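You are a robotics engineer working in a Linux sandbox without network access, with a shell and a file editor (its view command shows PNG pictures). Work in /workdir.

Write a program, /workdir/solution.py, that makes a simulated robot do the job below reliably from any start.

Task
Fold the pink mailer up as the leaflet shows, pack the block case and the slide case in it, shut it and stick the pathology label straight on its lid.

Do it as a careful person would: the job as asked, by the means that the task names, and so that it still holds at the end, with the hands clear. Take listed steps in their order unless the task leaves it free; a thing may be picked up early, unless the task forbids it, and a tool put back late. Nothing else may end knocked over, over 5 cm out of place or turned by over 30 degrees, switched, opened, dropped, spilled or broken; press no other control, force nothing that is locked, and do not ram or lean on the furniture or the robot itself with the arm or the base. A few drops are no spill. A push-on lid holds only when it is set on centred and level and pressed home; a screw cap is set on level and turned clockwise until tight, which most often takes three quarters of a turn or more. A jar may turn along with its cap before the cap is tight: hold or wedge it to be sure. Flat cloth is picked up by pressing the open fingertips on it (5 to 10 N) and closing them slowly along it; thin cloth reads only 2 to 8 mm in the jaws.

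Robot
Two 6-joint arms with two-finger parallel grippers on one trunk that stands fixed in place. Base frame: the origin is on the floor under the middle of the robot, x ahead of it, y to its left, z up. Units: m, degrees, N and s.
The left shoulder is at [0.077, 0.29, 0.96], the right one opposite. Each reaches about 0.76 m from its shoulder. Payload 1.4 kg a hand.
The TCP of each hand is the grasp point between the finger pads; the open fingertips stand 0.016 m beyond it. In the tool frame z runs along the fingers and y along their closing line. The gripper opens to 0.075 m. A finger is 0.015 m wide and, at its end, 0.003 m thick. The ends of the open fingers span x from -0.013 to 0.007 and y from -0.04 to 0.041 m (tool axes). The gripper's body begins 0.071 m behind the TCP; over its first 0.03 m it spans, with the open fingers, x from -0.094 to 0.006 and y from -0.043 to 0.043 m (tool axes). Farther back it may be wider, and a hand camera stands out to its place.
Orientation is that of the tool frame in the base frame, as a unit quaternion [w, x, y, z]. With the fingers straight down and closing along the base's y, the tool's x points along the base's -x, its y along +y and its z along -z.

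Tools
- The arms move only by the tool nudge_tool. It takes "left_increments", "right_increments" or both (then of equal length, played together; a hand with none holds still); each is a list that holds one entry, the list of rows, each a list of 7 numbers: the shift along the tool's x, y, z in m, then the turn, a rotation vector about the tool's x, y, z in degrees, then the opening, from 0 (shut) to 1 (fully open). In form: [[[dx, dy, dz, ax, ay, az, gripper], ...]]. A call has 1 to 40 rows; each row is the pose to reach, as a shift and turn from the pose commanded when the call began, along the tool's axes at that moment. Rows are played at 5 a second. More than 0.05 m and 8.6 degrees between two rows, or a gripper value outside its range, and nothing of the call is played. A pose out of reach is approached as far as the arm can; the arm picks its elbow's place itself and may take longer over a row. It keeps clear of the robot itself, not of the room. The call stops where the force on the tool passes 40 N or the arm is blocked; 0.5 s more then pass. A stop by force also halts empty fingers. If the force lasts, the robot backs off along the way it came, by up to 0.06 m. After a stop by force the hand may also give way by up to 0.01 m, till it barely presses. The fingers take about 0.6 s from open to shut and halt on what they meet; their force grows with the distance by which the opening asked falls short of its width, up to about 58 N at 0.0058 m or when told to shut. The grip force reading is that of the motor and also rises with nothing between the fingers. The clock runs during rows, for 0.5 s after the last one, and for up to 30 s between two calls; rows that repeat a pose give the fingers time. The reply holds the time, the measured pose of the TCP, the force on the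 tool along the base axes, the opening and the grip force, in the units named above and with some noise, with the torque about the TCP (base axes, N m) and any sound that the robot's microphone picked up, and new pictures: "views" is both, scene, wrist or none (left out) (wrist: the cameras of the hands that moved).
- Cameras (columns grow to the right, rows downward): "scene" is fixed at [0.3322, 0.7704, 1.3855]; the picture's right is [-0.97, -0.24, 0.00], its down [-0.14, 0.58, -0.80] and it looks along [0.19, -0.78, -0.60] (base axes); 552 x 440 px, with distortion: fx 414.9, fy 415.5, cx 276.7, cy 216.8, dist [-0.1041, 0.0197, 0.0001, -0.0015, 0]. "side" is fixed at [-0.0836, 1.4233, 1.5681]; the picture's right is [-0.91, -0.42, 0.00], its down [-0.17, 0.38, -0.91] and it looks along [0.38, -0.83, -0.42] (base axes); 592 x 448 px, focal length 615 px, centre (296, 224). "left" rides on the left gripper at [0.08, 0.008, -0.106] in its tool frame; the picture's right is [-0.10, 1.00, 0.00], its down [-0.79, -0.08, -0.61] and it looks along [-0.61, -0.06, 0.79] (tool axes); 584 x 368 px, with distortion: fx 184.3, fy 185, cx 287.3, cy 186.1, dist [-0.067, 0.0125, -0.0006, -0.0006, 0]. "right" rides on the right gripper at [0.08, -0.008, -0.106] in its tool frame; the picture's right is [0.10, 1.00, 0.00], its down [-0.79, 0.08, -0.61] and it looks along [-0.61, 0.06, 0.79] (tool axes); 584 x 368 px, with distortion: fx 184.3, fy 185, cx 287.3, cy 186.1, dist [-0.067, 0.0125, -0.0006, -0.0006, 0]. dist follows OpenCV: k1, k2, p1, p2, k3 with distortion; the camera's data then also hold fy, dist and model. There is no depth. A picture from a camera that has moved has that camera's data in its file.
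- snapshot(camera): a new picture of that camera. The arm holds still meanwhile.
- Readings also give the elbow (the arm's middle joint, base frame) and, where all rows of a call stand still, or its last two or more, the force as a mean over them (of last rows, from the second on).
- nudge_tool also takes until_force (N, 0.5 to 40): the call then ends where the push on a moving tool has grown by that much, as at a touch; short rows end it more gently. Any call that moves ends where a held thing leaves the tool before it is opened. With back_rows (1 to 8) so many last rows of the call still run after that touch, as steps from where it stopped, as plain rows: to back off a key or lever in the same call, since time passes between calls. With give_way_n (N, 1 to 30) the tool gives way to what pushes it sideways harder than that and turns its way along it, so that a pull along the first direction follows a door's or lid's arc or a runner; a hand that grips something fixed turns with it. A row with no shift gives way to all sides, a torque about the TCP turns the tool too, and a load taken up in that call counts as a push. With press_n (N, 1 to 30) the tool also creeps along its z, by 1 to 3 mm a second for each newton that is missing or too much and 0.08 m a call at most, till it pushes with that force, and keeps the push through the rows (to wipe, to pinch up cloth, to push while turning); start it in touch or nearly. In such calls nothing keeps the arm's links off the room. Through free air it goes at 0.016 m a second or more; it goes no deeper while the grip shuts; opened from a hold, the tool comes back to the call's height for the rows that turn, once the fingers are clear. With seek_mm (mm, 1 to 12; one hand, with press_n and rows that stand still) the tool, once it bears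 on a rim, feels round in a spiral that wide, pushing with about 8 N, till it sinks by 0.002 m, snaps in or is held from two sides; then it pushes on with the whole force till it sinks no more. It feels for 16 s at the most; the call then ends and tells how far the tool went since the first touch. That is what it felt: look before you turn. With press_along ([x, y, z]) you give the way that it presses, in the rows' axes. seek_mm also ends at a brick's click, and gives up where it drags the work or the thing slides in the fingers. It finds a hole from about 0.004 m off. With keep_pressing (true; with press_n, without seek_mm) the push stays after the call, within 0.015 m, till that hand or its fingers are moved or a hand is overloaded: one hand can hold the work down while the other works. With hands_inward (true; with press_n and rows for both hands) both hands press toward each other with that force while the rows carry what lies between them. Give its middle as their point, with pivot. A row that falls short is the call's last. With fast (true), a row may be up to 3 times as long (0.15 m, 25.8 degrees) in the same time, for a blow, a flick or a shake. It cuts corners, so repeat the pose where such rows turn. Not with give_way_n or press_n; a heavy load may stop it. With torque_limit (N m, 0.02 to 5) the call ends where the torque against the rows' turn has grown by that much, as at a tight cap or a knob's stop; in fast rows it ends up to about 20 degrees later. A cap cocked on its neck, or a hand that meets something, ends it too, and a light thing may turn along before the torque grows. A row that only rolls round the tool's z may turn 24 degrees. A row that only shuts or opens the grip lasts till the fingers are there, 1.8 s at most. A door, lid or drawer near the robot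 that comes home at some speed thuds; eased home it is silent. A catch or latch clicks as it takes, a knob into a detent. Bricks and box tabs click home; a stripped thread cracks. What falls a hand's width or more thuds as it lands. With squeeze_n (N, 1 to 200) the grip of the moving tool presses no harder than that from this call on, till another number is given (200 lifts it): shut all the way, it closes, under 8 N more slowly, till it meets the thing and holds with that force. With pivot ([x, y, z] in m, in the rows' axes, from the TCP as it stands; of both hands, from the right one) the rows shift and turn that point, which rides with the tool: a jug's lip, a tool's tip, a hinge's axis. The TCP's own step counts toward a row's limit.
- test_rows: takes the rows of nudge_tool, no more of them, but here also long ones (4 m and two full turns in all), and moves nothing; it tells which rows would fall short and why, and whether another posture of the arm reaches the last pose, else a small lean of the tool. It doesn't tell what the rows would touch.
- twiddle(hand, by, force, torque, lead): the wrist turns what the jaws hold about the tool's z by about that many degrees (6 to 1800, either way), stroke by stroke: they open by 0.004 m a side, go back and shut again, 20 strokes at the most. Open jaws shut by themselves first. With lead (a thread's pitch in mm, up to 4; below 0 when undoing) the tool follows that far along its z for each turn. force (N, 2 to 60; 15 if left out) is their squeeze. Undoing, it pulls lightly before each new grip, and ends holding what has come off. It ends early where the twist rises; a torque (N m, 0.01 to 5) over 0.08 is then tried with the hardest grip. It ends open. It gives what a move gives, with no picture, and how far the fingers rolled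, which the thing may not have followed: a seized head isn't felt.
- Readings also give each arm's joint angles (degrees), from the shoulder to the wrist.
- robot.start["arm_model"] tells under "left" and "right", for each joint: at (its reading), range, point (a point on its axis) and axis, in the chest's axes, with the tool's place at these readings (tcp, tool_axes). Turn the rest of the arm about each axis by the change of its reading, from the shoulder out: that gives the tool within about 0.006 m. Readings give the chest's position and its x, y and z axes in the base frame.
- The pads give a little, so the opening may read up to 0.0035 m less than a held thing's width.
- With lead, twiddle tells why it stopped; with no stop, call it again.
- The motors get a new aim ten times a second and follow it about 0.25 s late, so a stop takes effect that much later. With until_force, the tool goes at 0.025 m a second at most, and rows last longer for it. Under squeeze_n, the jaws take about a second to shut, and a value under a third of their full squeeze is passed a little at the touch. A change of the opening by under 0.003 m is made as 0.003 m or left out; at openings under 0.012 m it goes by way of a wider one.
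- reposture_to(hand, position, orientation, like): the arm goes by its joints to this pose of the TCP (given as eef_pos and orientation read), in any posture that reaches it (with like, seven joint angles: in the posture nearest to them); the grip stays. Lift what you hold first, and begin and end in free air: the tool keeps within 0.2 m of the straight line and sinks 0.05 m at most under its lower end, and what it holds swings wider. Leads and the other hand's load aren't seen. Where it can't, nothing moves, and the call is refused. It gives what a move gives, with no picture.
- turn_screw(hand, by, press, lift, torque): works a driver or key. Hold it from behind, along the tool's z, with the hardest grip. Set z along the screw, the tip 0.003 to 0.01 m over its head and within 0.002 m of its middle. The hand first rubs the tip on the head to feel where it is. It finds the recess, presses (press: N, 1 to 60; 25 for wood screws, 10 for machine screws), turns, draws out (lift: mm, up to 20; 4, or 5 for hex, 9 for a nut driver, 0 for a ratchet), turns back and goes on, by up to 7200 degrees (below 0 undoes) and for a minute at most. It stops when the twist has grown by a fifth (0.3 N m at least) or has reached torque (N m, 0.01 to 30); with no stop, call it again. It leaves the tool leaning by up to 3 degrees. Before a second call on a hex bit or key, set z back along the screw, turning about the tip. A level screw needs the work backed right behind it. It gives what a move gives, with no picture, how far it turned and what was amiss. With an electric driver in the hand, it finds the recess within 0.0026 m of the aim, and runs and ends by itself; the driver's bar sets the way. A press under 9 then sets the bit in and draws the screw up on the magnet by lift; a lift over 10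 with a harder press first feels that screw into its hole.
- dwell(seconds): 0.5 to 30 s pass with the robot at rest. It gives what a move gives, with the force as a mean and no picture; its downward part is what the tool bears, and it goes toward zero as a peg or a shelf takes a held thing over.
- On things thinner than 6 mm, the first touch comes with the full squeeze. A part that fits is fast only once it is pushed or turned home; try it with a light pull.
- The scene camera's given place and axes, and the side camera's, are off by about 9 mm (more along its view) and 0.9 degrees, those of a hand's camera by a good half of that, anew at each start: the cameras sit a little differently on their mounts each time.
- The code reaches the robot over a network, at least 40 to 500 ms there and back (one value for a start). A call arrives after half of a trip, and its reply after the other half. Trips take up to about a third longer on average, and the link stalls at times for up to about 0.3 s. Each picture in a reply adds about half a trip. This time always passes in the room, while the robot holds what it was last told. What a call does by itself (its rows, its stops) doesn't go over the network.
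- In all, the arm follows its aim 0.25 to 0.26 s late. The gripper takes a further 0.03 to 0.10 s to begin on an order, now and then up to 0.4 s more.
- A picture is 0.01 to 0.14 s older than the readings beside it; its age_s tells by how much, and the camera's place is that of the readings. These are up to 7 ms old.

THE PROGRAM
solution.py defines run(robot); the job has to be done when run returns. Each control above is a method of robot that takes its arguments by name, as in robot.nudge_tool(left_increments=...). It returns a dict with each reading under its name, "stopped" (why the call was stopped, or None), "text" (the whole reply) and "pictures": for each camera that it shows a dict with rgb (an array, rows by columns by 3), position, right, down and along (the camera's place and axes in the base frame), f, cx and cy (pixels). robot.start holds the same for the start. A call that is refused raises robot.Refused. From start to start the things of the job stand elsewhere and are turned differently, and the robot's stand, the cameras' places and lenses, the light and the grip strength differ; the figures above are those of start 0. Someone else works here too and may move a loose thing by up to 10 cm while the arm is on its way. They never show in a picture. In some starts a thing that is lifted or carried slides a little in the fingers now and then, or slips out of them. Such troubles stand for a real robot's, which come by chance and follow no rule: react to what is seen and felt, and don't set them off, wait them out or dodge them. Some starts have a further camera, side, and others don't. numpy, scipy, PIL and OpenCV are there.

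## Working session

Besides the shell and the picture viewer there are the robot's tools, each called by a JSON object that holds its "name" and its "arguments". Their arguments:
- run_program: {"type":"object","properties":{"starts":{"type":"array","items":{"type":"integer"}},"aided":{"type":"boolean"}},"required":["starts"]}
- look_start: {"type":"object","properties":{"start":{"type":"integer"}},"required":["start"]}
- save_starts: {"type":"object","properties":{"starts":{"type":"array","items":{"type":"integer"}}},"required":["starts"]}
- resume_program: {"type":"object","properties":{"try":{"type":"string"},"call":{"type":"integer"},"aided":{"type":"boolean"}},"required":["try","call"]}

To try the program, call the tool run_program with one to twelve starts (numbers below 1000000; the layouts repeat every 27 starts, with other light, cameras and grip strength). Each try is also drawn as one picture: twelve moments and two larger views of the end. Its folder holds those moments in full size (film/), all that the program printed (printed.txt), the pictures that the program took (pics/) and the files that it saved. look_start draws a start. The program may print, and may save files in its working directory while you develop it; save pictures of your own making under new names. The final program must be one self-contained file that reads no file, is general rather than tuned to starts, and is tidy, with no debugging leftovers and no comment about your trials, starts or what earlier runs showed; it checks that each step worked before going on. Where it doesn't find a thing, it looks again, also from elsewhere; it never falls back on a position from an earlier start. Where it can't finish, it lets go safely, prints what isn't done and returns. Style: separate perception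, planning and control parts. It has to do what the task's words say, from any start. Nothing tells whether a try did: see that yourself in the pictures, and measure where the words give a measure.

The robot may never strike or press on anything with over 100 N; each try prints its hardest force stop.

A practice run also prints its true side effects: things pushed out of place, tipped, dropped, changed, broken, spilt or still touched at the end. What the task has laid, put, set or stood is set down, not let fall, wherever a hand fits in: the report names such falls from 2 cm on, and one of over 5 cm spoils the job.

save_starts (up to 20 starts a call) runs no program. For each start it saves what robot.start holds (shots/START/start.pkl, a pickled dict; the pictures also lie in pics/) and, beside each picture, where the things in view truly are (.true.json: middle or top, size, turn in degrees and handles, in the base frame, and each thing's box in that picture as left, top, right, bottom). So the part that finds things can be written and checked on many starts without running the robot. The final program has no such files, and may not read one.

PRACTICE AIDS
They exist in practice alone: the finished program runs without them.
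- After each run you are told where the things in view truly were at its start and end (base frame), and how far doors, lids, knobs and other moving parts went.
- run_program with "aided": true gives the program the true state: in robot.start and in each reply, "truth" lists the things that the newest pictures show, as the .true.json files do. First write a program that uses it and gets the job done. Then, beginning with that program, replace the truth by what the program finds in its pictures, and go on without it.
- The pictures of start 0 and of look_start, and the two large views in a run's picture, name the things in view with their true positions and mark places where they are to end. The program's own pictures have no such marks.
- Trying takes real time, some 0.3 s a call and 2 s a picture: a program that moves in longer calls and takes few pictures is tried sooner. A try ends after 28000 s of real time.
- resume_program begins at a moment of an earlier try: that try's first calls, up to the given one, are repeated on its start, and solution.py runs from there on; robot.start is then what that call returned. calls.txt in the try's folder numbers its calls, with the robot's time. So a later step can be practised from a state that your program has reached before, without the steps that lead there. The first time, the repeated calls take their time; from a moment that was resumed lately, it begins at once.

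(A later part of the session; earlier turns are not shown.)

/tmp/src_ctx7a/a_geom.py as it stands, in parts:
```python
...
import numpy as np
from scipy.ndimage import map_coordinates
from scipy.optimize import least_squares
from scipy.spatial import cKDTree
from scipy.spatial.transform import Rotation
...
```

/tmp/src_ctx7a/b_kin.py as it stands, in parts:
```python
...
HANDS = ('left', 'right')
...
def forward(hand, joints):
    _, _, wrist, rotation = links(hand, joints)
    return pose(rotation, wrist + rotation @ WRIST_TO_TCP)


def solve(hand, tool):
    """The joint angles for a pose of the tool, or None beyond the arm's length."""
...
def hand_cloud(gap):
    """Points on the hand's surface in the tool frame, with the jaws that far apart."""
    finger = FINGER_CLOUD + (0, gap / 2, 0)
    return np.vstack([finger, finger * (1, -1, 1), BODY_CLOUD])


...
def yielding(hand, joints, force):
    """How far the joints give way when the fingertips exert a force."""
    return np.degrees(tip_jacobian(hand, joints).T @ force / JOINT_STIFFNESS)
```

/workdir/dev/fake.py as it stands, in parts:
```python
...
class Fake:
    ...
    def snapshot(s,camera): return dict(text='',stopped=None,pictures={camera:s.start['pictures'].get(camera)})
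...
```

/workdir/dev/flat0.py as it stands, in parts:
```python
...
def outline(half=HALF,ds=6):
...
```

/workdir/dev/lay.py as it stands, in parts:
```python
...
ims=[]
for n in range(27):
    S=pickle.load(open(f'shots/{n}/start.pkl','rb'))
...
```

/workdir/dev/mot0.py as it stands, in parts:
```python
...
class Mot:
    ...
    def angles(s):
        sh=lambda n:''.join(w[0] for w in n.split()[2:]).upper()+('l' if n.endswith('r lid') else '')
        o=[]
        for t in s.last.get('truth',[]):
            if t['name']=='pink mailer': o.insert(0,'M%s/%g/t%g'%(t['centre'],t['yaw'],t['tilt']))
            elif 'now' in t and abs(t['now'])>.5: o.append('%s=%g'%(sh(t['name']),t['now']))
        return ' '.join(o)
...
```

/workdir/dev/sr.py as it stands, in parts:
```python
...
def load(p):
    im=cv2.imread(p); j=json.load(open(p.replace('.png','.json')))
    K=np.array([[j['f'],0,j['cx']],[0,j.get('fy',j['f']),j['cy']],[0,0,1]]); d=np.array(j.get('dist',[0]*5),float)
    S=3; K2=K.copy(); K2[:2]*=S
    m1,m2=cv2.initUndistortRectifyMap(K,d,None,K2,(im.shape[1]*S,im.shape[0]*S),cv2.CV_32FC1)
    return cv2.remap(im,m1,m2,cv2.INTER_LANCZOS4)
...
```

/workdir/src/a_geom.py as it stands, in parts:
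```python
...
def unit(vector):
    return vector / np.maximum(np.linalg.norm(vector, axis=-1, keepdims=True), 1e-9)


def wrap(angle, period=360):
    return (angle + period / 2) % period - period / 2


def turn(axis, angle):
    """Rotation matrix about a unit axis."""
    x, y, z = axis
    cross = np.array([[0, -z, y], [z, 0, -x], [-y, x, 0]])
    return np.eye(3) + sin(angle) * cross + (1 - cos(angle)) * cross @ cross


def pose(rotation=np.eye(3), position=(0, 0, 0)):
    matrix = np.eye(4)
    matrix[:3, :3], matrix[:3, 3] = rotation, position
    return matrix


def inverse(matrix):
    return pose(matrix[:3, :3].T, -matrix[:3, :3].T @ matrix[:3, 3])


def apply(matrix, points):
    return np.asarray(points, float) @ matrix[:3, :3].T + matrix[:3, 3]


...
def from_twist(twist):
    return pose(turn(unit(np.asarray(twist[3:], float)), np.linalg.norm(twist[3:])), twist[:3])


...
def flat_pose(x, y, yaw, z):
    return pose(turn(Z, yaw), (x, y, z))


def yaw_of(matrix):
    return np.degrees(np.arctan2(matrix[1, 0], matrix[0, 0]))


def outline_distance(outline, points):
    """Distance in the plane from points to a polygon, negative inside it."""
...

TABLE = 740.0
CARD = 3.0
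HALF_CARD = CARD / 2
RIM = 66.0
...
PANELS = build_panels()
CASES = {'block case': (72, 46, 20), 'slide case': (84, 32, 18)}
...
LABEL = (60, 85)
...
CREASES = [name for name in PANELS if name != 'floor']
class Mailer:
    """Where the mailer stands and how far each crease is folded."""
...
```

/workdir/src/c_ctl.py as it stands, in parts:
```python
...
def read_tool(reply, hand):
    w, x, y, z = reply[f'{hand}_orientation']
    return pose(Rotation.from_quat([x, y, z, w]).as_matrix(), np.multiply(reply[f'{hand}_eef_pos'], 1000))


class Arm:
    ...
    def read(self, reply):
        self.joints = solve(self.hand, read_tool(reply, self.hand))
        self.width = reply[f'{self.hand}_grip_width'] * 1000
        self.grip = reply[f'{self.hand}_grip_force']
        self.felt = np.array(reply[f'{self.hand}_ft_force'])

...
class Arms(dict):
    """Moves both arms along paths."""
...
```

```bash
cd /workdir && cat > src/d_see.py <<'E'
# ----------------------------------------------------------------------------------------------
# Perception
# ----------------------------------------------------------------------------------------------

CANVAS = np.array([640, 400])
CONTRAST = np.array([[1 / 3, 1.5, 0], [1 / 3, -1.5, -1], [1 / 3, 0, 1]], np.float32)
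OFFSET_SPREAD = np.array([0.6, 0.6, 0.8, 2.5, 2.5, 2.5])
MOUNT_SPREAD = np.array([4, 4, 4, 0.35, 0.35, 0.35])
JOINT_SLACK = np.array([0.08, 0.1, 0.1, 0.15, 0.15, 0.15])

# A flat piece of a thing: its pose, its shape and which of its edge points can be told in a picture.
Face = namedtuple('Face', 'frame sheet shown')
# Points of a thing's edges (by face, and in that face's frame) and where a picture shows them.
Edges = namedtuple('Edges', 'faces points pixels normals weights')


def ramp(values, low, high):
    return np.clip((values - low) / (high - low), 0, 1)


def tints(rgb):
    """Brightness, and how much redder and bluer than green. The gripper's grey has no tint."""
    red, green, blue = np.moveaxis(rgb, -1, 0)
    return rgb.mean(-1), (red - green) / (red + green + 10), (blue - green) / (blue + green + 10)


def pink(rgb):
    _, red, blue = tints(rgb)
    return ramp(red, 0.05, 0.1) * ramp(blue, -0.2, -0.1)


def yellow(rgb):
    _, red, blue = tints(rgb)
    return ramp(red, -0.04, 0.02) * ramp(blue, -0.15, -0.35)


def green(rgb):
    _, red, blue = tints(rgb)
    return ramp(red, -0.12, -0.3) * ramp(blue, -0.05, -0.15)


def white(rgb):
    brightness, red, blue = tints(rgb)
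    return ramp(brightness, 90, 130) * ramp(red, 0.1, 0.06) * ramp(red, -0.1, -0.06) * ramp(blue, -0.2, -0.1)


def table_top(rgb):
    brightness, red, blue = tints(rgb)
    return (brightness > 80) & (-0.08 < red) & (red + blue < -0.032) & (-0.08 < blue) & (blue < 0) & (red < -0.012)


CASE_COLOURS = {'block case': yellow, 'slide case': green}


class Sheet:
    """A polygon with points along its edges and all over it."""

    def __init__(self, outline, thickness=0.0):
        self.thickness, self.low = thickness, outline.min(0)
        self.mask = np.zeros(np.ceil(2 * np.ptp(outline, axis=0)[::-1]).astype(int), np.uint8)
        cv2.fillPoly(self.mask, [np.round(2 * (outline - self.low)).astype(np.int32)], 1)
        points, normals = [], []
        for start, end in zip(outline, np.roll(outline, -1, 0)):
            count = int(np.linalg.norm(end - start) / 4)
            points += list(np.linspace(start, end, count + 1)[1:-1])
            normals += [unit((end - start)[::-1] * (1, -1))] * max(count - 1, 0)
        self.points, self.normals = np.array(points), np.array(normals)
        self.normals[outline_distance(outline, self.points + 0.2 * self.normals) < 0] *= -1

    def covers(self, spots):
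        cells = np.floor(2 * (spots - self.low))
        within = (cells >= 0).all(1) & (cells < self.mask.shape[::-1]).all(1)
        within[within] = self.mask[tuple(cells[within].astype(int).T[::-1])]
        return within


def rectangle(length, width):
    return Sheet(np.array([(-1, -1), (1, -1), (1, 1), (-1, 1)]) * (length, width) / 2)


SHEETS = {name: Sheet(panel.outline, CARD) for name, panel in PANELS.items()}
CREASE_POINTS = {name: {crease: SHEETS[PANELS[crease].parent if crease == name else crease].covers(
    sheet.points + sheet.normals) for crease in CREASES if name in (crease, PANELS[crease].parent)}
    for name, sheet in SHEETS.items()}
CASE_SHEETS = {name: [rectangle(*size[:2]), rectangle(size[0], size[2]), rectangle(size[2], size[1])]
               for name, size in CASES.items()}
LABEL_SHEET = rectangle(*LABEL)


def mailer_faces(mailer, skip=()):
    """A crease shows only where it is folded, and less exactly than a cut edge."""
    faces = []
    for name, frame in mailer.frames().items():
        shown = np.full(len(SHEETS[name].points), float(name not in skip))
        for crease, points in CREASE_POINTS[name].items():
            shown[points] *= 0.4 * (abs(mailer.angles[crease]) > 35)
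        faces.append(Face(frame, SHEETS[name], shown))
    return faces


def case_faces(name, place):
    (length, width, height), (top, side, end) = CASES[name], CASE_SHEETS[name]
    parts = [(pose(position=height * Z), top)]
    for sign in (-1, 1):
        parts += [(pose(turn(X, 90), (0, sign * width / 2, height / 2)), side),
                  (pose(turn(Y, 90), (sign * length / 2, 0, height / 2)), end)]
    return [Face(place @ frame, sheet, np.ones(len(sheet.points))) for frame, sheet in parts]


def label_faces(place):
    return [Face(place, LABEL_SHEET, np.ones(len(LABEL_SHEET.points)))]


def first_hits(faces, eye, rays):
    """After how many of its lengths each ray meets a face."""
    nearest = np.full(len(rays), np.inf)
    for frame, sheet, _ in faces:
        start, directions = (eye - frame[:3, 3]) @ frame[:3, :3], rays @ frame[:3, :3]
        along = (sheet.thickness / 2 - start[2]) / (directions[:, 2] + 1e-12)
        met = (along > 0) & (along < nearest) & sheet.covers(start[:2] + along[:, None] * directions[:, :2])
        nearest[met] = along[met]
    return nearest


def camera_pose(data):
    return pose(Rotation.from_matrix(np.column_stack([data['right'], data['down'], data['along']])).as_matrix(),
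                np.multiply(data['position'], 1000))


class Camera:
    """A hand's camera: its lens, its colour cast and its place on the hand."""

    def __init__(self, arm, reply):
        data = reply['pictures'][arm.hand]
        self.arm, self.focal = arm, data['f']
        self.given = inverse(read_tool(reply, arm.hand)) @ camera_pose(data)
        self.error = np.zeros(6)
        lens = np.array([[data['f'], 0, data['cx'] - 0.5], [0, data.get('fy', data['f']), data['cy'] - 0.5], [0, 0, 1]])
        plain = np.array([[self.focal, 0, CANVAS[0] / 2], [0, self.focal, CANVAS[1] / 2], [0, 0, 1]])
        self.maps = cv2.initUndistortRectifyMap(lens, np.array(data.get('dist', np.zeros(5)), float), None, plain,
                                                tuple(map(int, CANVAS)), cv2.CV_32FC1)
        self.outside = self.straighten(np.ones(data['rgb'].shape[:2])) < 0.99
        palm = self.project(self.given, np.mgrid[-20:9:2, -35:36:2, -66:-59:3].reshape(3, -1).T).astype(int)
        grey = self.straighten(data['rgb'])[tuple(np.clip(palm, 0, CANVAS - 1).T[::-1])]
        grey = grey[grey.sum(1) <= np.percentile(grey.sum(1), 80)].mean(0)
        self.gains = (grey.mean() / grey).astype(np.float32)

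    def straighten(self, image):
        return cv2.remap(np.asarray(image, np.float32), *self.maps, cv2.INTER_LINEAR)

    def project(self, eye, points):
        """Pixels of points, for a pose of the camera. Points behind it land far outside the picture."""
        local = (points - eye[:3, 3]) @ eye[:3, :3]
        return np.where(local[..., 2:] > 10, self.focal * local[..., :2] / np.maximum(local[..., 2:], 10) + CANVAS / 2, -999)


class Picture:
    """A picture without distortion or colour cast, and the arm's posture in which it was taken."""

    def __init__(self, camera, data, arms):
        arm = camera.arm
        self.camera, self.hand = camera, arm.hand
        self.joints = solve(arm.hand, camera_pose(data) @ inverse(camera.given))
        self.slack = JOINT_SLACK + 0.3 * abs(yielding(arm.hand, self.joints, arm.force))
        self.jitter = np.zeros(6)
        self.rgb = cv2.GaussianBlur(camera.straighten(data['rgb']) * camera.gains, (0, 0), 0.6)
        self.soft = cv2.GaussianBlur(self.rgb, (0, 0), 1.2)
        points = np.vstack([apply(each.tool, hand_cloud(each.width)) for each in arms.values()])
        depths = (points - self.eye()[:3, 3]) @ self.eye()[:3, 2]
        hands = np.zeros(CANVAS[::-1], np.uint8)
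        for pixel, depth in zip(camera.project(self.eye(), points).astype(int), depths):
            if depth > 30:
                cv2.circle(hands, tuple(map(int, pixel)), int(camera.focal * 16 / depth), 1, -1)
        brightness, red, blue = tints(self.soft)
        hands &= (brightness < 110) & (abs(red) < 0.085) & (abs(blue) < 0.06)
        hands = cv2.morphologyEx(hands, cv2.MORPH_OPEN, np.ones((3, 3)))
        self.blocked = cv2.dilate(hands | camera.outside, np.ones((7, 7)), borderValue=1).astype(np.float32)

    def eye(self, jitter=None, offsets=None, error=None):
        """The camera's true pose, as far as it is known."""
        camera = self.camera
        joints = self.joints + (self.jitter if jitter is None else jitter)
        joints = joints + (camera.arm.offsets if offsets is None else offsets)
        return forward(self.hand, joints) @ camera.given @ from_twist(camera.error if error is None else error)

    def sample(self, image, pixels, border=0):
        flat = np.reshape(pixels, (len(pixels), -1, 2)).astype(np.float32)
        values = cv2.remap(image, flat, None, cv2.INTER_LINEAR, borderValue=border)
        return values.reshape(*pixels.shape[:-1], *image.shape[2:])

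    def expected_edges(self, faces):
        """The edge points of a thing that nothing hides."""
        eye, parts = self.eye(), []
        for index, (frame, sheet, shown) in enumerate(faces):
            local = apply(inverse(frame), eye[:3, 3])
            points = np.c_[sheet.points, np.full(len(shown), sheet.thickness * (local[2] > 0))]
            facing = ramp(abs(unit(local - points)[:, 2]), 0.08, 0.25)
            outward = np.c_[sheet.normals, np.zeros(len(shown))] @ frame[:3, :3].T
            parts.append((np.full(len(shown), index), points, apply(frame, points), outward,
                          np.cross(frame[:3, 2], outward), shown * facing))
        indices, points, places, outward, along, weights = map(np.concatenate, zip(*parts))
        pixels = self.camera.project(eye, places)
        along = self.camera.project(eye, places + along) - pixels
        normals = unit(along[:, ::-1] * (1, -1))
        normals *= np.sign(((self.camera.project(eye, places + outward) - pixels) * normals).sum(1))[:, None]
        weights = weights * np.minimum(np.linalg.norm(along, axis=1), 1)
        rays = places - outward - eye[:3, 3]
        seen = (weights > 0) & (self.sample(self.blocked, pixels, 1) < 0.5)
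        seen[seen] = (1 - first_hits(faces, eye[:3, 3], rays[seen])) * np.linalg.norm(rays[seen], axis=1) < 2.5
        return Edges(indices[seen], points[seen], pixels[seen], normals[seen], weights[seen])

    def find_edges(self, faces, colour, radius):
        """Move each expected edge point to the best step nearby that has the thing's colour on its inner side.

        Returns the edges and how well each is borne out."""
        edges = self.expected_edges(faces)
        if not len(edges.faces):
            return edges, edges.weights
        offsets = np.arange(-radius - 2.5, radius + 2.6, 0.5)
        lines = edges.pixels[:, None] + offsets[:, None] * edges.normals[:, None]
        along = edges.normals[:, None, ::-1] * (1.5, -1.5)
        profiles = sum(self.sample(self.rgb, lines + side * along) for side in (-1, 0, 1)) / 3
        steps = np.linalg.norm((profiles[:, 6:-2] - profiles[:, 2:-6]) @ CONTRAST, axis=2)
        before, step, after = steps[:, :-2], steps[:, 1:-1], steps[:, 2:]
        inner, offsets = profiles[:, 1:-9], offsets[5:-5]
        support = (ramp(step / (inner.mean(2) + 20), 0.025, 0.12) * colour(inner) * (step >= before) * (step > after)
                   * (1 - self.sample(self.blocked, lines, 1)[:, 5:-5]))
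        merit = support * np.exp(-0.7 * (offsets / radius) ** 2) * step ** 0.15
        best = np.arange(len(merit)), merit.argmax(1)
        shift = offsets[best[1]] + np.clip(((after - before) / (8 * step - 4 * (before + after) + 1e-6))[best], -0.3, 0.3)
        return edges._replace(pixels=edges.pixels + shift[:, None] * edges.normals), support[best]

    def misses(self, edges, faces, eye):
        """By how many pixels a thing's edges miss those found."""
        frames = np.array([face.frame for face in faces])[edges.faces]
        places = np.einsum('nij,nj->ni', frames[:, :3, :3], edges.points) + frames[:, :3, 3]
        return ((self.camera.project(eye, places) - edges.pixels) * edges.normals).sum(1)

    def agreement(self, faces, colour):
        """A score of how well a thing's edges and outline fit the picture."""
        edges, support = self.find_edges(faces, colour, 1.5)
        eye, step = self.eye(), 5
        rows, columns = np.nonzero(self.blocked[::step, ::step] < 0.5)
        rays = np.c_[(np.c_[columns, rows] * step - CANVAS / 2) / self.camera.focal, np.ones(len(rows))]
        depths = first_hits(faces, eye[:3, 3], rays @ eye[:3, :3].T)
        covered = np.isfinite(depths)
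        return (edges.weights @ (support - 0.45)
                + 0.5 * (colour(self.soft[rows[covered] * step, columns[covered] * step]) - 0.5).sum())


def descend(misses, weights, values, spread, scale, steps=2):
    """Robust least squares, with each value held toward zero by its spread. Returns values and doubts."""
    for _ in range(steps):
        errors = misses(values)
        slopes = np.array([misses(values + 0.01 * row) - errors for row in np.eye(len(values))]).T / 0.01
        change = np.zeros(len(values))
        for _ in range(4):
            trust = weights / (1 + ((errors + slopes @ change) / scale) ** 2)
            information = slopes.T @ (slopes * trust[:, None]) + np.diag(spread ** -2.0)
            change = -np.linalg.solve(information, slopes.T @ (trust * errors) + values / spread ** 2)
        values = values + change
    return values, np.sqrt(np.diag(np.linalg.inv(information)))


Fit = namedtuple('Fit', 'values doubts support edges')


def fit(pictures, make, spread, colour, radii, slack=0.0):
    """Fit a thing's edges to pictures. make gives its faces for some values near zero."""
    count = len(spread)
    spread = np.r_[spread, np.ravel([picture.slack + slack for picture in pictures])]
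    values = np.r_[np.zeros(count), np.ravel([picture.jitter for picture in pictures])]

    def misses(values):
        faces, jitters = make(values[:count]), values[count:].reshape(-1, 6)
        return np.concatenate([picture.misses(each, faces, picture.eye(jitter))
                               for picture, each, jitter in zip(pictures, edges, jitters)])

    for radius in radii:
        faces = make(values[:count])
        edges, supports = zip(*(picture.find_edges(faces, colour, radius) for picture in pictures))
        expected = sum(each.weights.sum() for each in edges)
        edges = [each._replace(weights=each.weights * support) for each, support in zip(edges, supports)]
        weights = np.concatenate([each.weights for each in edges])
        values, doubts = descend(misses, weights, values, spread, 0.3 + radius / 5, 1)
        for picture, jitter in zip(pictures, values[count:].reshape(-1, 6)):
            picture.jitter = jitter
    return Fit(values[:count], doubts[:count], weights @ (abs(misses(values)) < 1.2) / (expected + 10), edges)


def locate(pictures, colour, points, signs, xs, ys, yaws, z):
    """The flat pose at which the points with a plus have a colour and those with a minus have not.

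    Returns it, and the share by which they do so."""
    places = np.array(list(product(xs, ys, [z])), np.float32)
    scores = np.zeros((len(yaws), len(places)))
    for picture in pictures:
        eye = picture.eye().astype(np.float32)
        image = (2 * cv2.GaussianBlur(colour(picture.soft), (0, 0), 1.5) - 1) * (1 - picture.blocked)
        for score, yaw in zip(scores, yaws):
            turned = (points @ turn(Z, yaw).T).astype(np.float32)
            score += picture.sample(image, picture.camera.project(eye, places[:, None] + turned)) @ signs
    row, column = np.unravel_index(scores.argmax(), scores.shape)
    return flat_pose(*places[column, :2], yaws[row], z), scores.max() / abs(signs).sum() / len(pictures)


def face_points(faces, inset, count):
    """So many points a little inside the edges of some faces."""
    points = np.vstack([apply(frame, np.c_[sheet.points - inset * sheet.normals, np.zeros(len(shown))])[shown > 0]
                        for frame, sheet, shown in faces])
    return points[np.linspace(0, len(points) - 1, count).astype(int)]


def around(middle, reach, step):
    return middle + np.arange(-reach, reach + step / 2, step)


def moved(place, values):
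    """A pose shifted by the first three values, then turned about the vertical by the fourth."""
    return pose(turn(Z, values[3]) @ place[:3, :3], place[:3, 3] + values[:3])


def find_mailer(pictures, mailer, reach, swing):
    """Search roughly for the mailer, within a distance and a turn of where it was."""
    points = face_points(mailer_faces(Mailer(pose(), mailer.angles)), 4, 120)
    for step, turn_step in ((reach / 14, swing / 15 + 2), (reach / 60, swing / 60 + 0.5)):
        x, y, z = mailer.place[:3, 3]
        place, share = locate(pictures, pink, points, np.ones(len(points)), around(x, reach, step), around(y, reach, step),
                              around(yaw_of(mailer.place), swing, turn_step), z)
        mailer, reach, swing = Mailer(place, mailer.angles), 2 * step, turn_step
    return mailer


class Eyes(dict):
    """Both cameras, and what is learnt about the arms from their pictures."""

    def __init__(self, arms):
        super().__init__({hand: Camera(arms[hand], arms.robot.start) for hand in HANDS})
        self.arms = arms
        self.series = []

    def take(self, *hands):
        return [Picture(self[hand], self.arms.robot.snapshot(camera=hand)['pictures'][hand], self.arms) for hand in hands]

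    def calibrate(self, pictures, mailer):
        """Learn the joints' offsets and the cameras' seats from one more series of pictures of the
        resting blank. Returns the blank, or None if the pictures contradict each other."""
        sightings, places = [], []
        for picture in pictures:
            seen = find_mailer([picture], mailer, 56, 12)
            result = fit([picture], lambda values: mailer_faces(Mailer(moved(seen.place, values))),
                         (20, 20, 1, 5), pink, (14, 10, 7, 4, 3, 2), OFFSET_SPREAD)
            print('     sighting %s %.2f n%d' % (picture.hand, result.support, result.edges[0].weights.sum()), moved(seen.place, result.values)[:2, 3], picture.jitter)
            if result.support > 0.55:
                sightings.append((picture, result.edges[0]))
                places.append(moved(seen.place, result.values))
        if {picture.hand for picture, _ in sightings} != set(HANDS):
            return None
        series = self.series + [(places[0], sightings)]
        shots = [(index, *shot) for index, (_, sightings) in enumerate(series) for shot in sightings]
        spread = np.r_[np.tile(np.r_[OFFSET_SPREAD, MOUNT_SPREAD], 2), 2, np.tile((100, 100, 30), len(series)),
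                       np.ravel([picture.slack for _, picture, _ in shots])]

        def unpack(values):
            arms, rise, blanks, jitters = np.split(values, (24, 25, 25 + 3 * len(series)))
            return (dict(zip(HANDS, arms.reshape(2, 2, 6))), jitters.reshape(-1, 6), [
                flat_pose(*place[:2, 3] + shift[:2], yaw_of(place) + shift[2], TABLE + rise[0])
                for (place, _), shift in zip(series, blanks.reshape(-1, 3))])

        def misses(values):
            arms, jitters, blanks = unpack(values)
            return np.concatenate([
                picture.misses(edges, [Face(blanks[index], None, None)] * len(PANELS), picture.eye(jitter, *arms[picture.hand]))
                for (index, picture, edges), jitter in zip(shots, jitters)])

        values, weights = np.zeros(len(spread)), np.concatenate([edges.weights for _, _, edges in shots])
        for scale in (50, 3, 0.7):
            values, self.doubts = descend(misses, weights, values, spread, scale)
        arms, jitters, blanks = unpack(values)
        self.strain = abs(jitters / JOINT_SLACK).max(1)
        if abs(jitters / JOINT_SLACK).max() > 6:
            return None
        self.series = series
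        for hand, camera in self.items():
            camera.arm.offsets, camera.error = arms[hand]
        for (_, picture, _), jitter in zip(shots, jitters):
            picture.jitter = jitter
        return Mailer(blanks[-1])


E
python3 - <<'E'
s=open('/workdir/src/a_geom.py').read()
s=s.replace("CARD = 3.0\n","TABLE = 740.0\nCARD = 3.0\n")
s=s.replace("from scipy.ndimage import map_coordinates\nfrom scipy.optimize import least_squares\n","")
open('/workdir/src/a_geom.py','w').write(s)
E
cat >> dev/lib.py <<'E'
import json,time,os
class _R:
    def __init__(s,start): s.start=start
def truth_of(s): return {t['name']:t for c in ('side','scene','left','right') if os.path.exists(f'/workdir/shots/{s}/pics/000_{c}.true.json') for t in json.load(open(f'/workdir/shots/{s}/pics/000_{c}.true.json'))['things']}
def tpose(t,z=None): return flat_pose(t['centre'][0]*1e3,t['centre'][1]*1e3,t['yaw'],t['centre'][2]*1e3-t['size'][2]*500 if z is None else z)
def draw(pic,faces,colour=pink,radius=2,zoom=1):
    im=np.clip(pic.rgb,0,255)[...,::-1]*(1-.0*pic.blocked[...,None]); im=(255*(im/255)**.8).astype(np.uint8); im[...,0][pic.blocked>.5]//=3
    im=cv2.resize(im,None,fx=zoom,fy=zoom,interpolation=cv2.INTER_CUBIC)
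    if faces:
        e0=pic.expected_edges(faces); e,s=pic.find_edges(faces,colour,radius)
        for p,k in zip(e0.pixels,s): cv2.circle(im,tuple(int(v) for v in ((p+.5)*zoom-.5)*8),8,(0,int(255*k),int(255*(1-k))) if k>.3 else (255,0,0),-1,cv2.LINE_AA,3)
    return im[::-1,::-1].copy()
def montage(ims,nc=3,name='a'):
    ims=list(ims)
    while len(ims)%nc: ims.append(ims[0]*0)
    cv2.imwrite(f'/workdir/v/{name}.png',np.vstack([np.hstack(ims[i:i+nc]) for i in range(0,len(ims),nc)]))
E
cat > dev/t1.py <<'E'
exec(open('/workdir/dev/lib.py').read())
ims=[]
for s in (0,4,7,11,17,20):
    d=pickle.load(open(f'shots/{s}/start.pkl','rb')); A=Arms(_R(d)); E=Eyes(A); T=truth_of(s); t0=time.time()
    p=Picture(E['left'],d['pictures']['left'],A)
    m=find_mailer([p],Mailer(flat_pose(450,100,0,TABLE)),280,180); t1=time.time()
    r=fit([p],lambda v:mailer_faces(Mailer(moved(m.place,v))),(20,20,1,5),pink,(14,10,7,4,3,2),OFFSET_SPREAD)
    P=moved(m.place,r.values); B=tpose(T['pink mailer'],740)
    print(s,E['left'].gains*100,P[:3,3]-B[:3,3],'%.1f sup %.2f'%(wrap(yaw_of(P)-yaw_of(B)),r.support),p.jitter,'%.1fs %.1fs'%(t1-t0,time.time()-t1))
    ims.append(draw(p,mailer_faces(Mailer(P))))
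montage(ims)
E
python3 dev/t1.py
```

```text
0 [100.7 100.2  99.1] [15.5 17.4  0.2] -23.9 sup 0.13 [ 0.1  0.6  0.6  0.5  0.6 -1.7] 0.2s 0.1s
4 [ 90.8 101.1 110. ] [-61.3  75.3   0.1] 81.9 sup 0.10 [-0.   0.4  0.5  1.1 -1.2 -0.6] 0.2s 0.1s
7 [ 83.8 106.4 115.3] [-127.4   52.5   -0. ] -76.5 sup 0.02 [-0.  -0.1 -0.1  0.6  0.8 -0.2] 0.2s 0.1s
11 [110.4 100.2  91.2] [68.6 61.4  0.1] -98.9 sup 0.18 [-0.   0.5  0.5  1.  -0.5  0.3] 0.2s 0.1s
17 [ 89.5 101.5 111.5] [-42.1  30.7  -0. ] -96.1 sup 0.11 [ 0.1 -0.1 -0.1 -0.9  1.9 -0.4] 0.2s 0.1s
20 [100.4  98.9 100.7] [94.2 51.9  0.1] -98.9 sup 0.14 [ 0.   0.2  0.2 -0.8 -0.7 -0.4] 0.2s 0.1s
```

View /workdir/v/a.png

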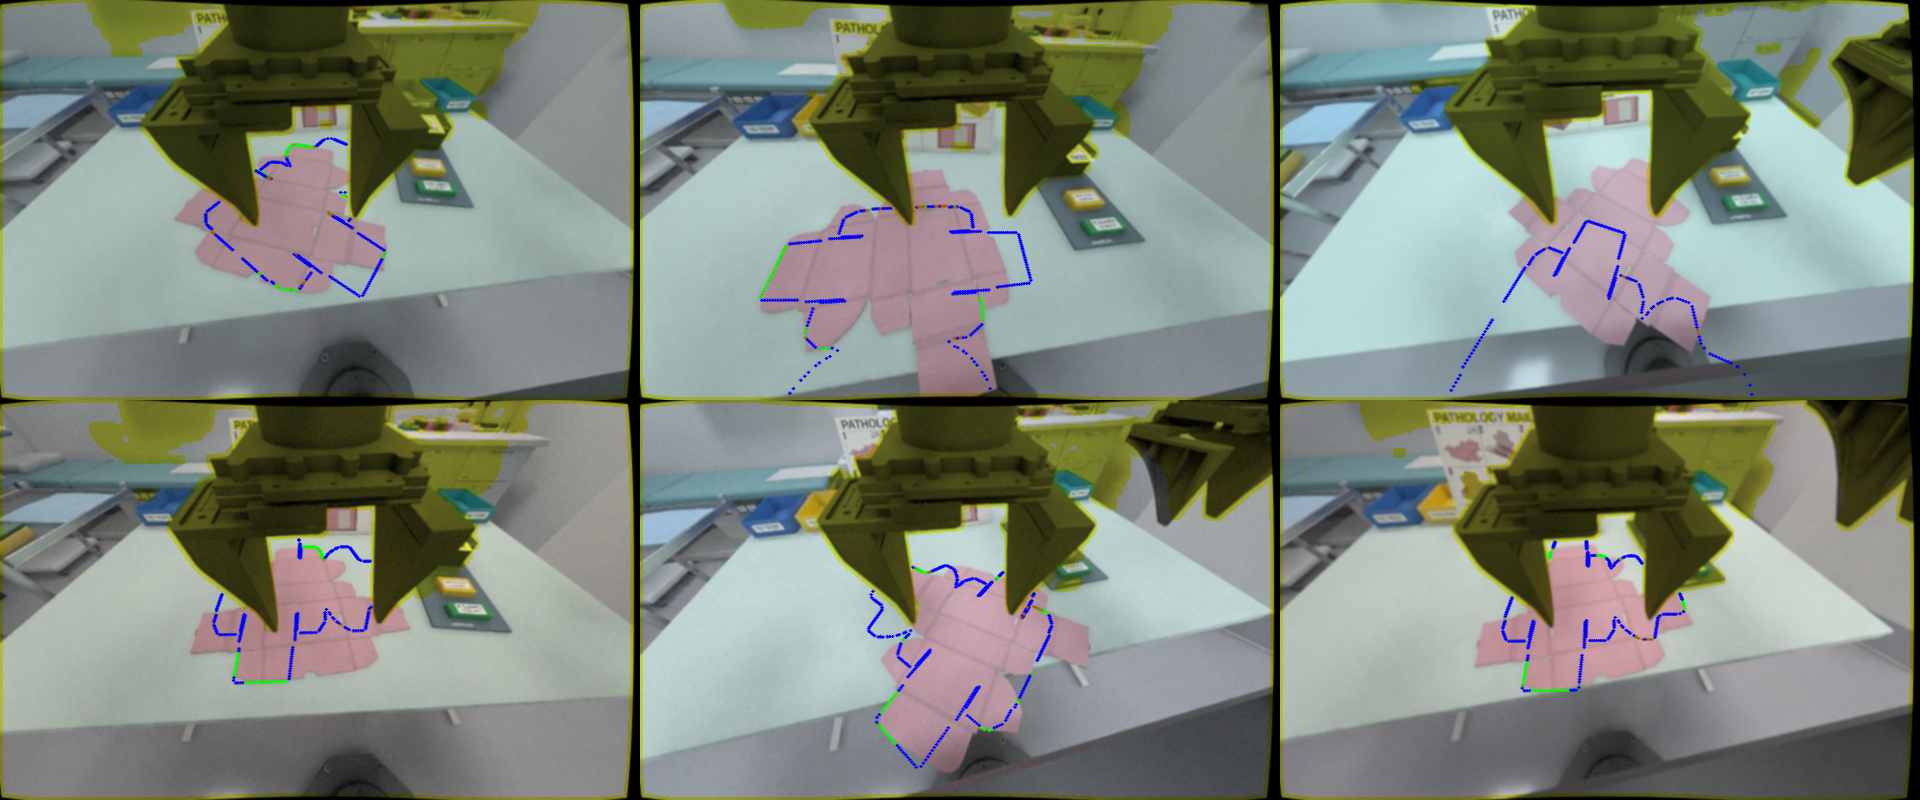

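```bash
cd /workdir && python3 - <<'E'
s=open('src/d_see.py').read()
def rep(a,b,n=1):
    global s
    assert s.count(a)>=1,a
    s=s.replace(a,b)
rep('''        palm = self.project(self.given, np.mgrid[-20:9:2, -35:36:2, -66:-59:3].reshape(3, -1).T).astype(int)
        grey = self.straighten(data['rgb'])[tuple(np.clip(palm, 0, CANVAS - 1).T[::-1])]
        grey = grey[grey.sum(1) <= np.percentile(grey.sum(1), 80)].mean(0)
        self.gains = (grey.mean() / grey).astype(np.float32)
''','''        self.gains = None

    def balanced(self, rgb, eye):
        """A picture freed of the cast that the table shows in the camera's first picture."""
        if self.gains is None:
            pixels = self.project(eye, np.array(list(product(range(300, 700, 8), range(-350, 400, 8), [TABLE]))))
            colours = rgb[tuple(pixels[((pixels >= 0) & (pixels < CANVAS)).all(1)].astype(int).T[::-1])]
            colours = colours[colours.mean(1) > 0.75 * np.percentile(colours.mean(1), 90)]
            red = tints(colours)[1]
            self.gains = np.float32(TABLE_COLOUR / np.median(colours[red < np.percentile(red, 10) + 0.05], 0))
        return rgb * self.gains
''')
rep("cv2.GaussianBlur(camera.straighten(data['rgb']) * camera.gains, (0, 0), 0.6)","camera.balanced(cv2.GaussianBlur(camera.straighten(data['rgb']), (0, 0), 0.6), self.eye())")
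rep("OFFSET_SPREAD =","TABLE_COLOUR = np.array([172, 186, 176])\nOFFSET_SPREAD =")
rep("Brightness, and how much redder and bluer than green. The gripper's grey has no tint.","Brightness, and how much redder and bluer than green.")
rep('''        self.normals[outline_distance(outline, self.points + 0.2 * self.normals) < 0] *= -1
''','''        self.normals[outline_distance(outline, self.points + 0.2 * self.normals) < 0] *= -1
        spots = self.low + np.ptp(outline, axis=0) * np.random.default_rng(0).random((self.mask.size // 400, 2))
        self.spots = spots[self.covers(spots)]
''')
i=s.index("def face_points"); j=s.index("def around")
s=s[:i]+'''def face_points(faces, count):
    """So many points spread over some faces."""
    points = np.vstack([apply(frame, np.pad(sheet.spots, ((0, 0), (0, 1)))) for frame, sheet, _ in faces])
    return points[np.linspace(0, len(points) - 1, count).astype(int)]


'''+s[j:]
rep("mailer.angles)), 4, 120)","mailer.angles)), 400)")
rep('''        """The edge points of a thing that nothing hides."""''','''        """The edge points of a thing that nothing hides, and which of them lie on its outline."""''')
rep('''        return Edges(indices[seen], points[seen], pixels[seen], normals[seen], weights[seen])
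''','''        outermost = np.isinf(self.depths(faces, (pixels + 5 * normals)[seen]))
        return Edges(indices[seen], points[seen], pixels[seen], normals[seen], weights[seen]), outermost

    def depths(self, faces, pixels):
        """How far ahead of the camera a thing is at some pixels."""
        eye = self.eye()
        rays = np.c_[(pixels - CANVAS / 2) / self.camera.focal, np.ones(len(pixels))]
        return first_hits(faces, eye[:3, 3], rays @ eye[:3, :3].T)
''')
rep("        edges = self.expected_edges(faces)\n","        edges, outermost = self.expected_edges(faces)\n")
rep('''        inner, offsets = profiles[:, 1:-9], offsets[5:-5]
        support = (ramp(step / (inner.mean(2) + 20), 0.025, 0.12) * colour(inner) * (step >= before) * (step > after)
                   * (1 - self.sample(self.blocked, lines, 1)[:, 5:-5]))
''','''        coloured, offsets = colour(profiles), offsets[5:-5]
        support = (ramp(step / (profiles[:, 1:-9].mean(2) + 20), 0.025, 0.12) * (step >= before) * (step > after)
                   * coloured[:, 1:-9] * (1 - 0.9 * outermost[:, None] * coloured[:, 10:])
                   * (1 - self.sample(self.blocked, lines, 1)[:, 5:-5]))
''')
rep('''        eye, step = self.eye(), 5
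        rows, columns = np.nonzero(self.blocked[::step, ::step] < 0.5)
        rays = np.c_[(np.c_[columns, rows] * step - CANVAS / 2) / self.camera.focal, np.ones(len(rows))]
        depths = first_hits(faces, eye[:3, 3], rays @ eye[:3, :3].T)
        covered = np.isfinite(depths)
        return (edges.weights @ (support - 0.45)
                + 0.5 * (colour(self.soft[rows[covered] * step, columns[covered] * step]) - 0.5).sum())
''','''        pixels = 5 * np.argwhere(self.blocked[::5, ::5] < 0.5)[:, ::-1]
        columns, rows = pixels[np.isfinite(self.depths(faces, pixels))].T
        return edges.weights @ (support - 0.45) + 0.5 * (colour(self.soft[rows, columns]) - 0.5).sum()
''')
rep("(14, 10, 7, 4, 3, 2), OFFSET_SPREAD)","(24, 18, 14, 10, 7, 4, 3, 2), OFFSET_SPREAD)")
open('src/d_see.py','w').write(s)
s=open('dev/lib.py').read().replace("e0=pic.expected_edges(faces)","e0=pic.expected_edges(faces)[0]"); open('dev/lib.py','w').write(s)
s=open('dev/t1.py').read().replace("(14,10,7,4,3,2)","(24,18,14,10,7,4,3,2)").replace("(0,4,7,11,17,20)","range(27)").replace("montage(ims)","montage([ims[i] for i in (0,4,7,11,17,20)])"); open('dev/t1.py','w').write(s)
E
python3 dev/t1.py
```

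```text
0 [119.7 112.  108.9] [ 1.7 13.2 -0.1] 0.2 sup 0.81 [-0.  -0.3 -0.4 -0.3 -0.3  0.1] 0.8s 0.1s
1 [93.7 95.6 98.7] [-10.2  -2.1  -0.2] -1.2 sup 0.68 [ 0.1 -0.1 -0.3  3.3  1.6 -0.5] 0.6s 0.1s
2 [120.4 112.6 110.3] [4.4 5.2 0.2] 2.0 sup 0.82 [-0.   0.1  0.3 -3.2  0.8  0.8] 0.6s 0.1s
3 [109.7 111.4 111.2] [-4.3  2.3  0. ] 1.3 sup 0.79 [-0.  -0.   0.  -0.9  0.2  0.1] 0.8s 0.1s
4 [106.4 109.4 114.4] [19.4 -0.1  0.1] 1.7 sup 0.90 [ 0.  -0.3 -0.2 -3.7  0.1  0.1] 0.8s 0.1s
5 [87.3 85.1 84.1] [ 4.8  2.6 -0. ] -0.9 sup 0.82 [ 0.  -0.3 -0.2 -1.9  0.7 -0.1] 0.7s 0.1s
6 [88.8 91.7 94.4] [-9.7  1.5  0.2] 1.3 sup 0.76 [ 0.   0.9  1.   0.7  1.  -0.1] 0.7s 0.1s
7 [ 88.7  98.4 101.7] [-16.9  -0.6   0.1] -1.0 sup 0.80 [ 0.   0.7  0.7  3.5  1.1 -0.1] 0.8s 0.1s
8 [81.1 81.9 84.7] [-0.1 -9.6 -0.4] -2.5 sup 0.85 [ 0.  -0.8 -1.   2.7  0.2 -0.2] 0.6s 0.1s
9 [98.2 98.1 97.7] [-6.  -4.3 -0.4] 0.1 sup 0.84 [-0.1 -0.7 -1.   3.7 -1.1  0.4] 0.7s 0.1s
10 [95.  94.5 95.5] [-11.3  -6.3   0.2] -2.8 sup 0.80 [-0.1  0.4  0.5 -1.  -1.3  0.3] 0.6s 0.1s
11 [115.5 106.2  98.3] [  2.9 -10.7  -0.1] -3.1 sup 0.83 [-0.  -0.5 -0.5 -1.5  0.6  0.1] 0.6s 0.1s
12 [110.9 110.6 111. ] [-8.3 -4.   0.1] 0.0 sup 0.80 [-0.1  0.5  0.6  1.  -0.8 -0.3] 0.8s 0.1s
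13 [96.3 98.8 98.4] [-4.2 -8.9 -0.2] -2.2 sup 0.77 [-0.  -0.2 -0.3  3.1 -1.  -0.6] 0.7s 0.1s
14 [85.2 83.8 81.9] [-8.3  2.3 -0.1] 2.9 sup 0.81 [ 0.  -0.3 -0.3  0.8  0.3  0.1] 0.7s 0.1s
15 [94.2 93.2 89.6] [-7.1  3.8 -0.1] 0.6 sup 0.83 [ 0.  -0.2 -0.2  1.   1.   0.1] 0.8s 0.1s
16 [86.2 86.6 88.3] [-8.7  2.1 -0.2] 1.0 sup 0.83 [-0.  -0.1 -0.3  3.  -0.4  0.1] 0.7s 0.1s
17 [ 88.1  95.3 100.1] [ 9.4 15.5 -0.1] 5.0 sup 0.79 [ 0.1 -0.3 -0.4  0.6  1.2 -0.5] 0.7s 0.1s
18 [99.5 99.3 97.4] [-13.1  -0.6  -0. ] -0.9 sup 0.80 [-0.   0.2  0.2  1.6  0.  -0.5] 0.8s 0.1s
19 [93.7 93.2 89.1] [-9.3 -1.2 -0.1] -2.6 sup 0.84 [ 0.   0.3  0.2  3.6 -0.4 -0.9] 0.7s 0.1s
20 [98.3 98.7 99.5] [-3.2  6.3 -0.2] 2.9 sup 0.77 [-0.1 -0.5 -0.5  1.1 -0.8 -0.2] 0.7s 0.1s
21 [98.  96.8 96.4] [-3.6 -1.6 -0.3] 1.1 sup 0.77 [-0.1 -0.7 -0.9  1.6 -1.3 -0. ] 0.7s 0.1s
22 [76.5 79.5 81.7] [ 8.6 -7.7  0.2] -1.8 sup 0.87 [-0.2  0.3  0.4 -2.6 -2.9 -0.1] 0.7s 0.1s
23 [124.7 120.7 114.2] [13.6 -1.9  0.3] -1.9 sup 0.81 [-0.   0.6  0.8 -3.6  0.5  0.3] 0.8s 0.1s
24 [110.6 108.6 106.4] [16.5  4.4  0. ] 0.7 sup 0.82 [-0.1 -0.7 -0.5 -4.8  1.4  1.6] 0.8s 0.1s
25 [86.1 89.5 90.9] [3.5 8.1 0. ] 4.3 sup 0.82 [ 0.  -0.1 -0.1 -2.   2.   0.9] 0.6s 0.1s
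26 [88.7 90.5 94.8] [ 0.2 -4.  -0.1] -0.5 sup 0.80 [-0.1 -0.  -0.1  1.4 -0.7 -0.3] 0.6s 0.1s
```

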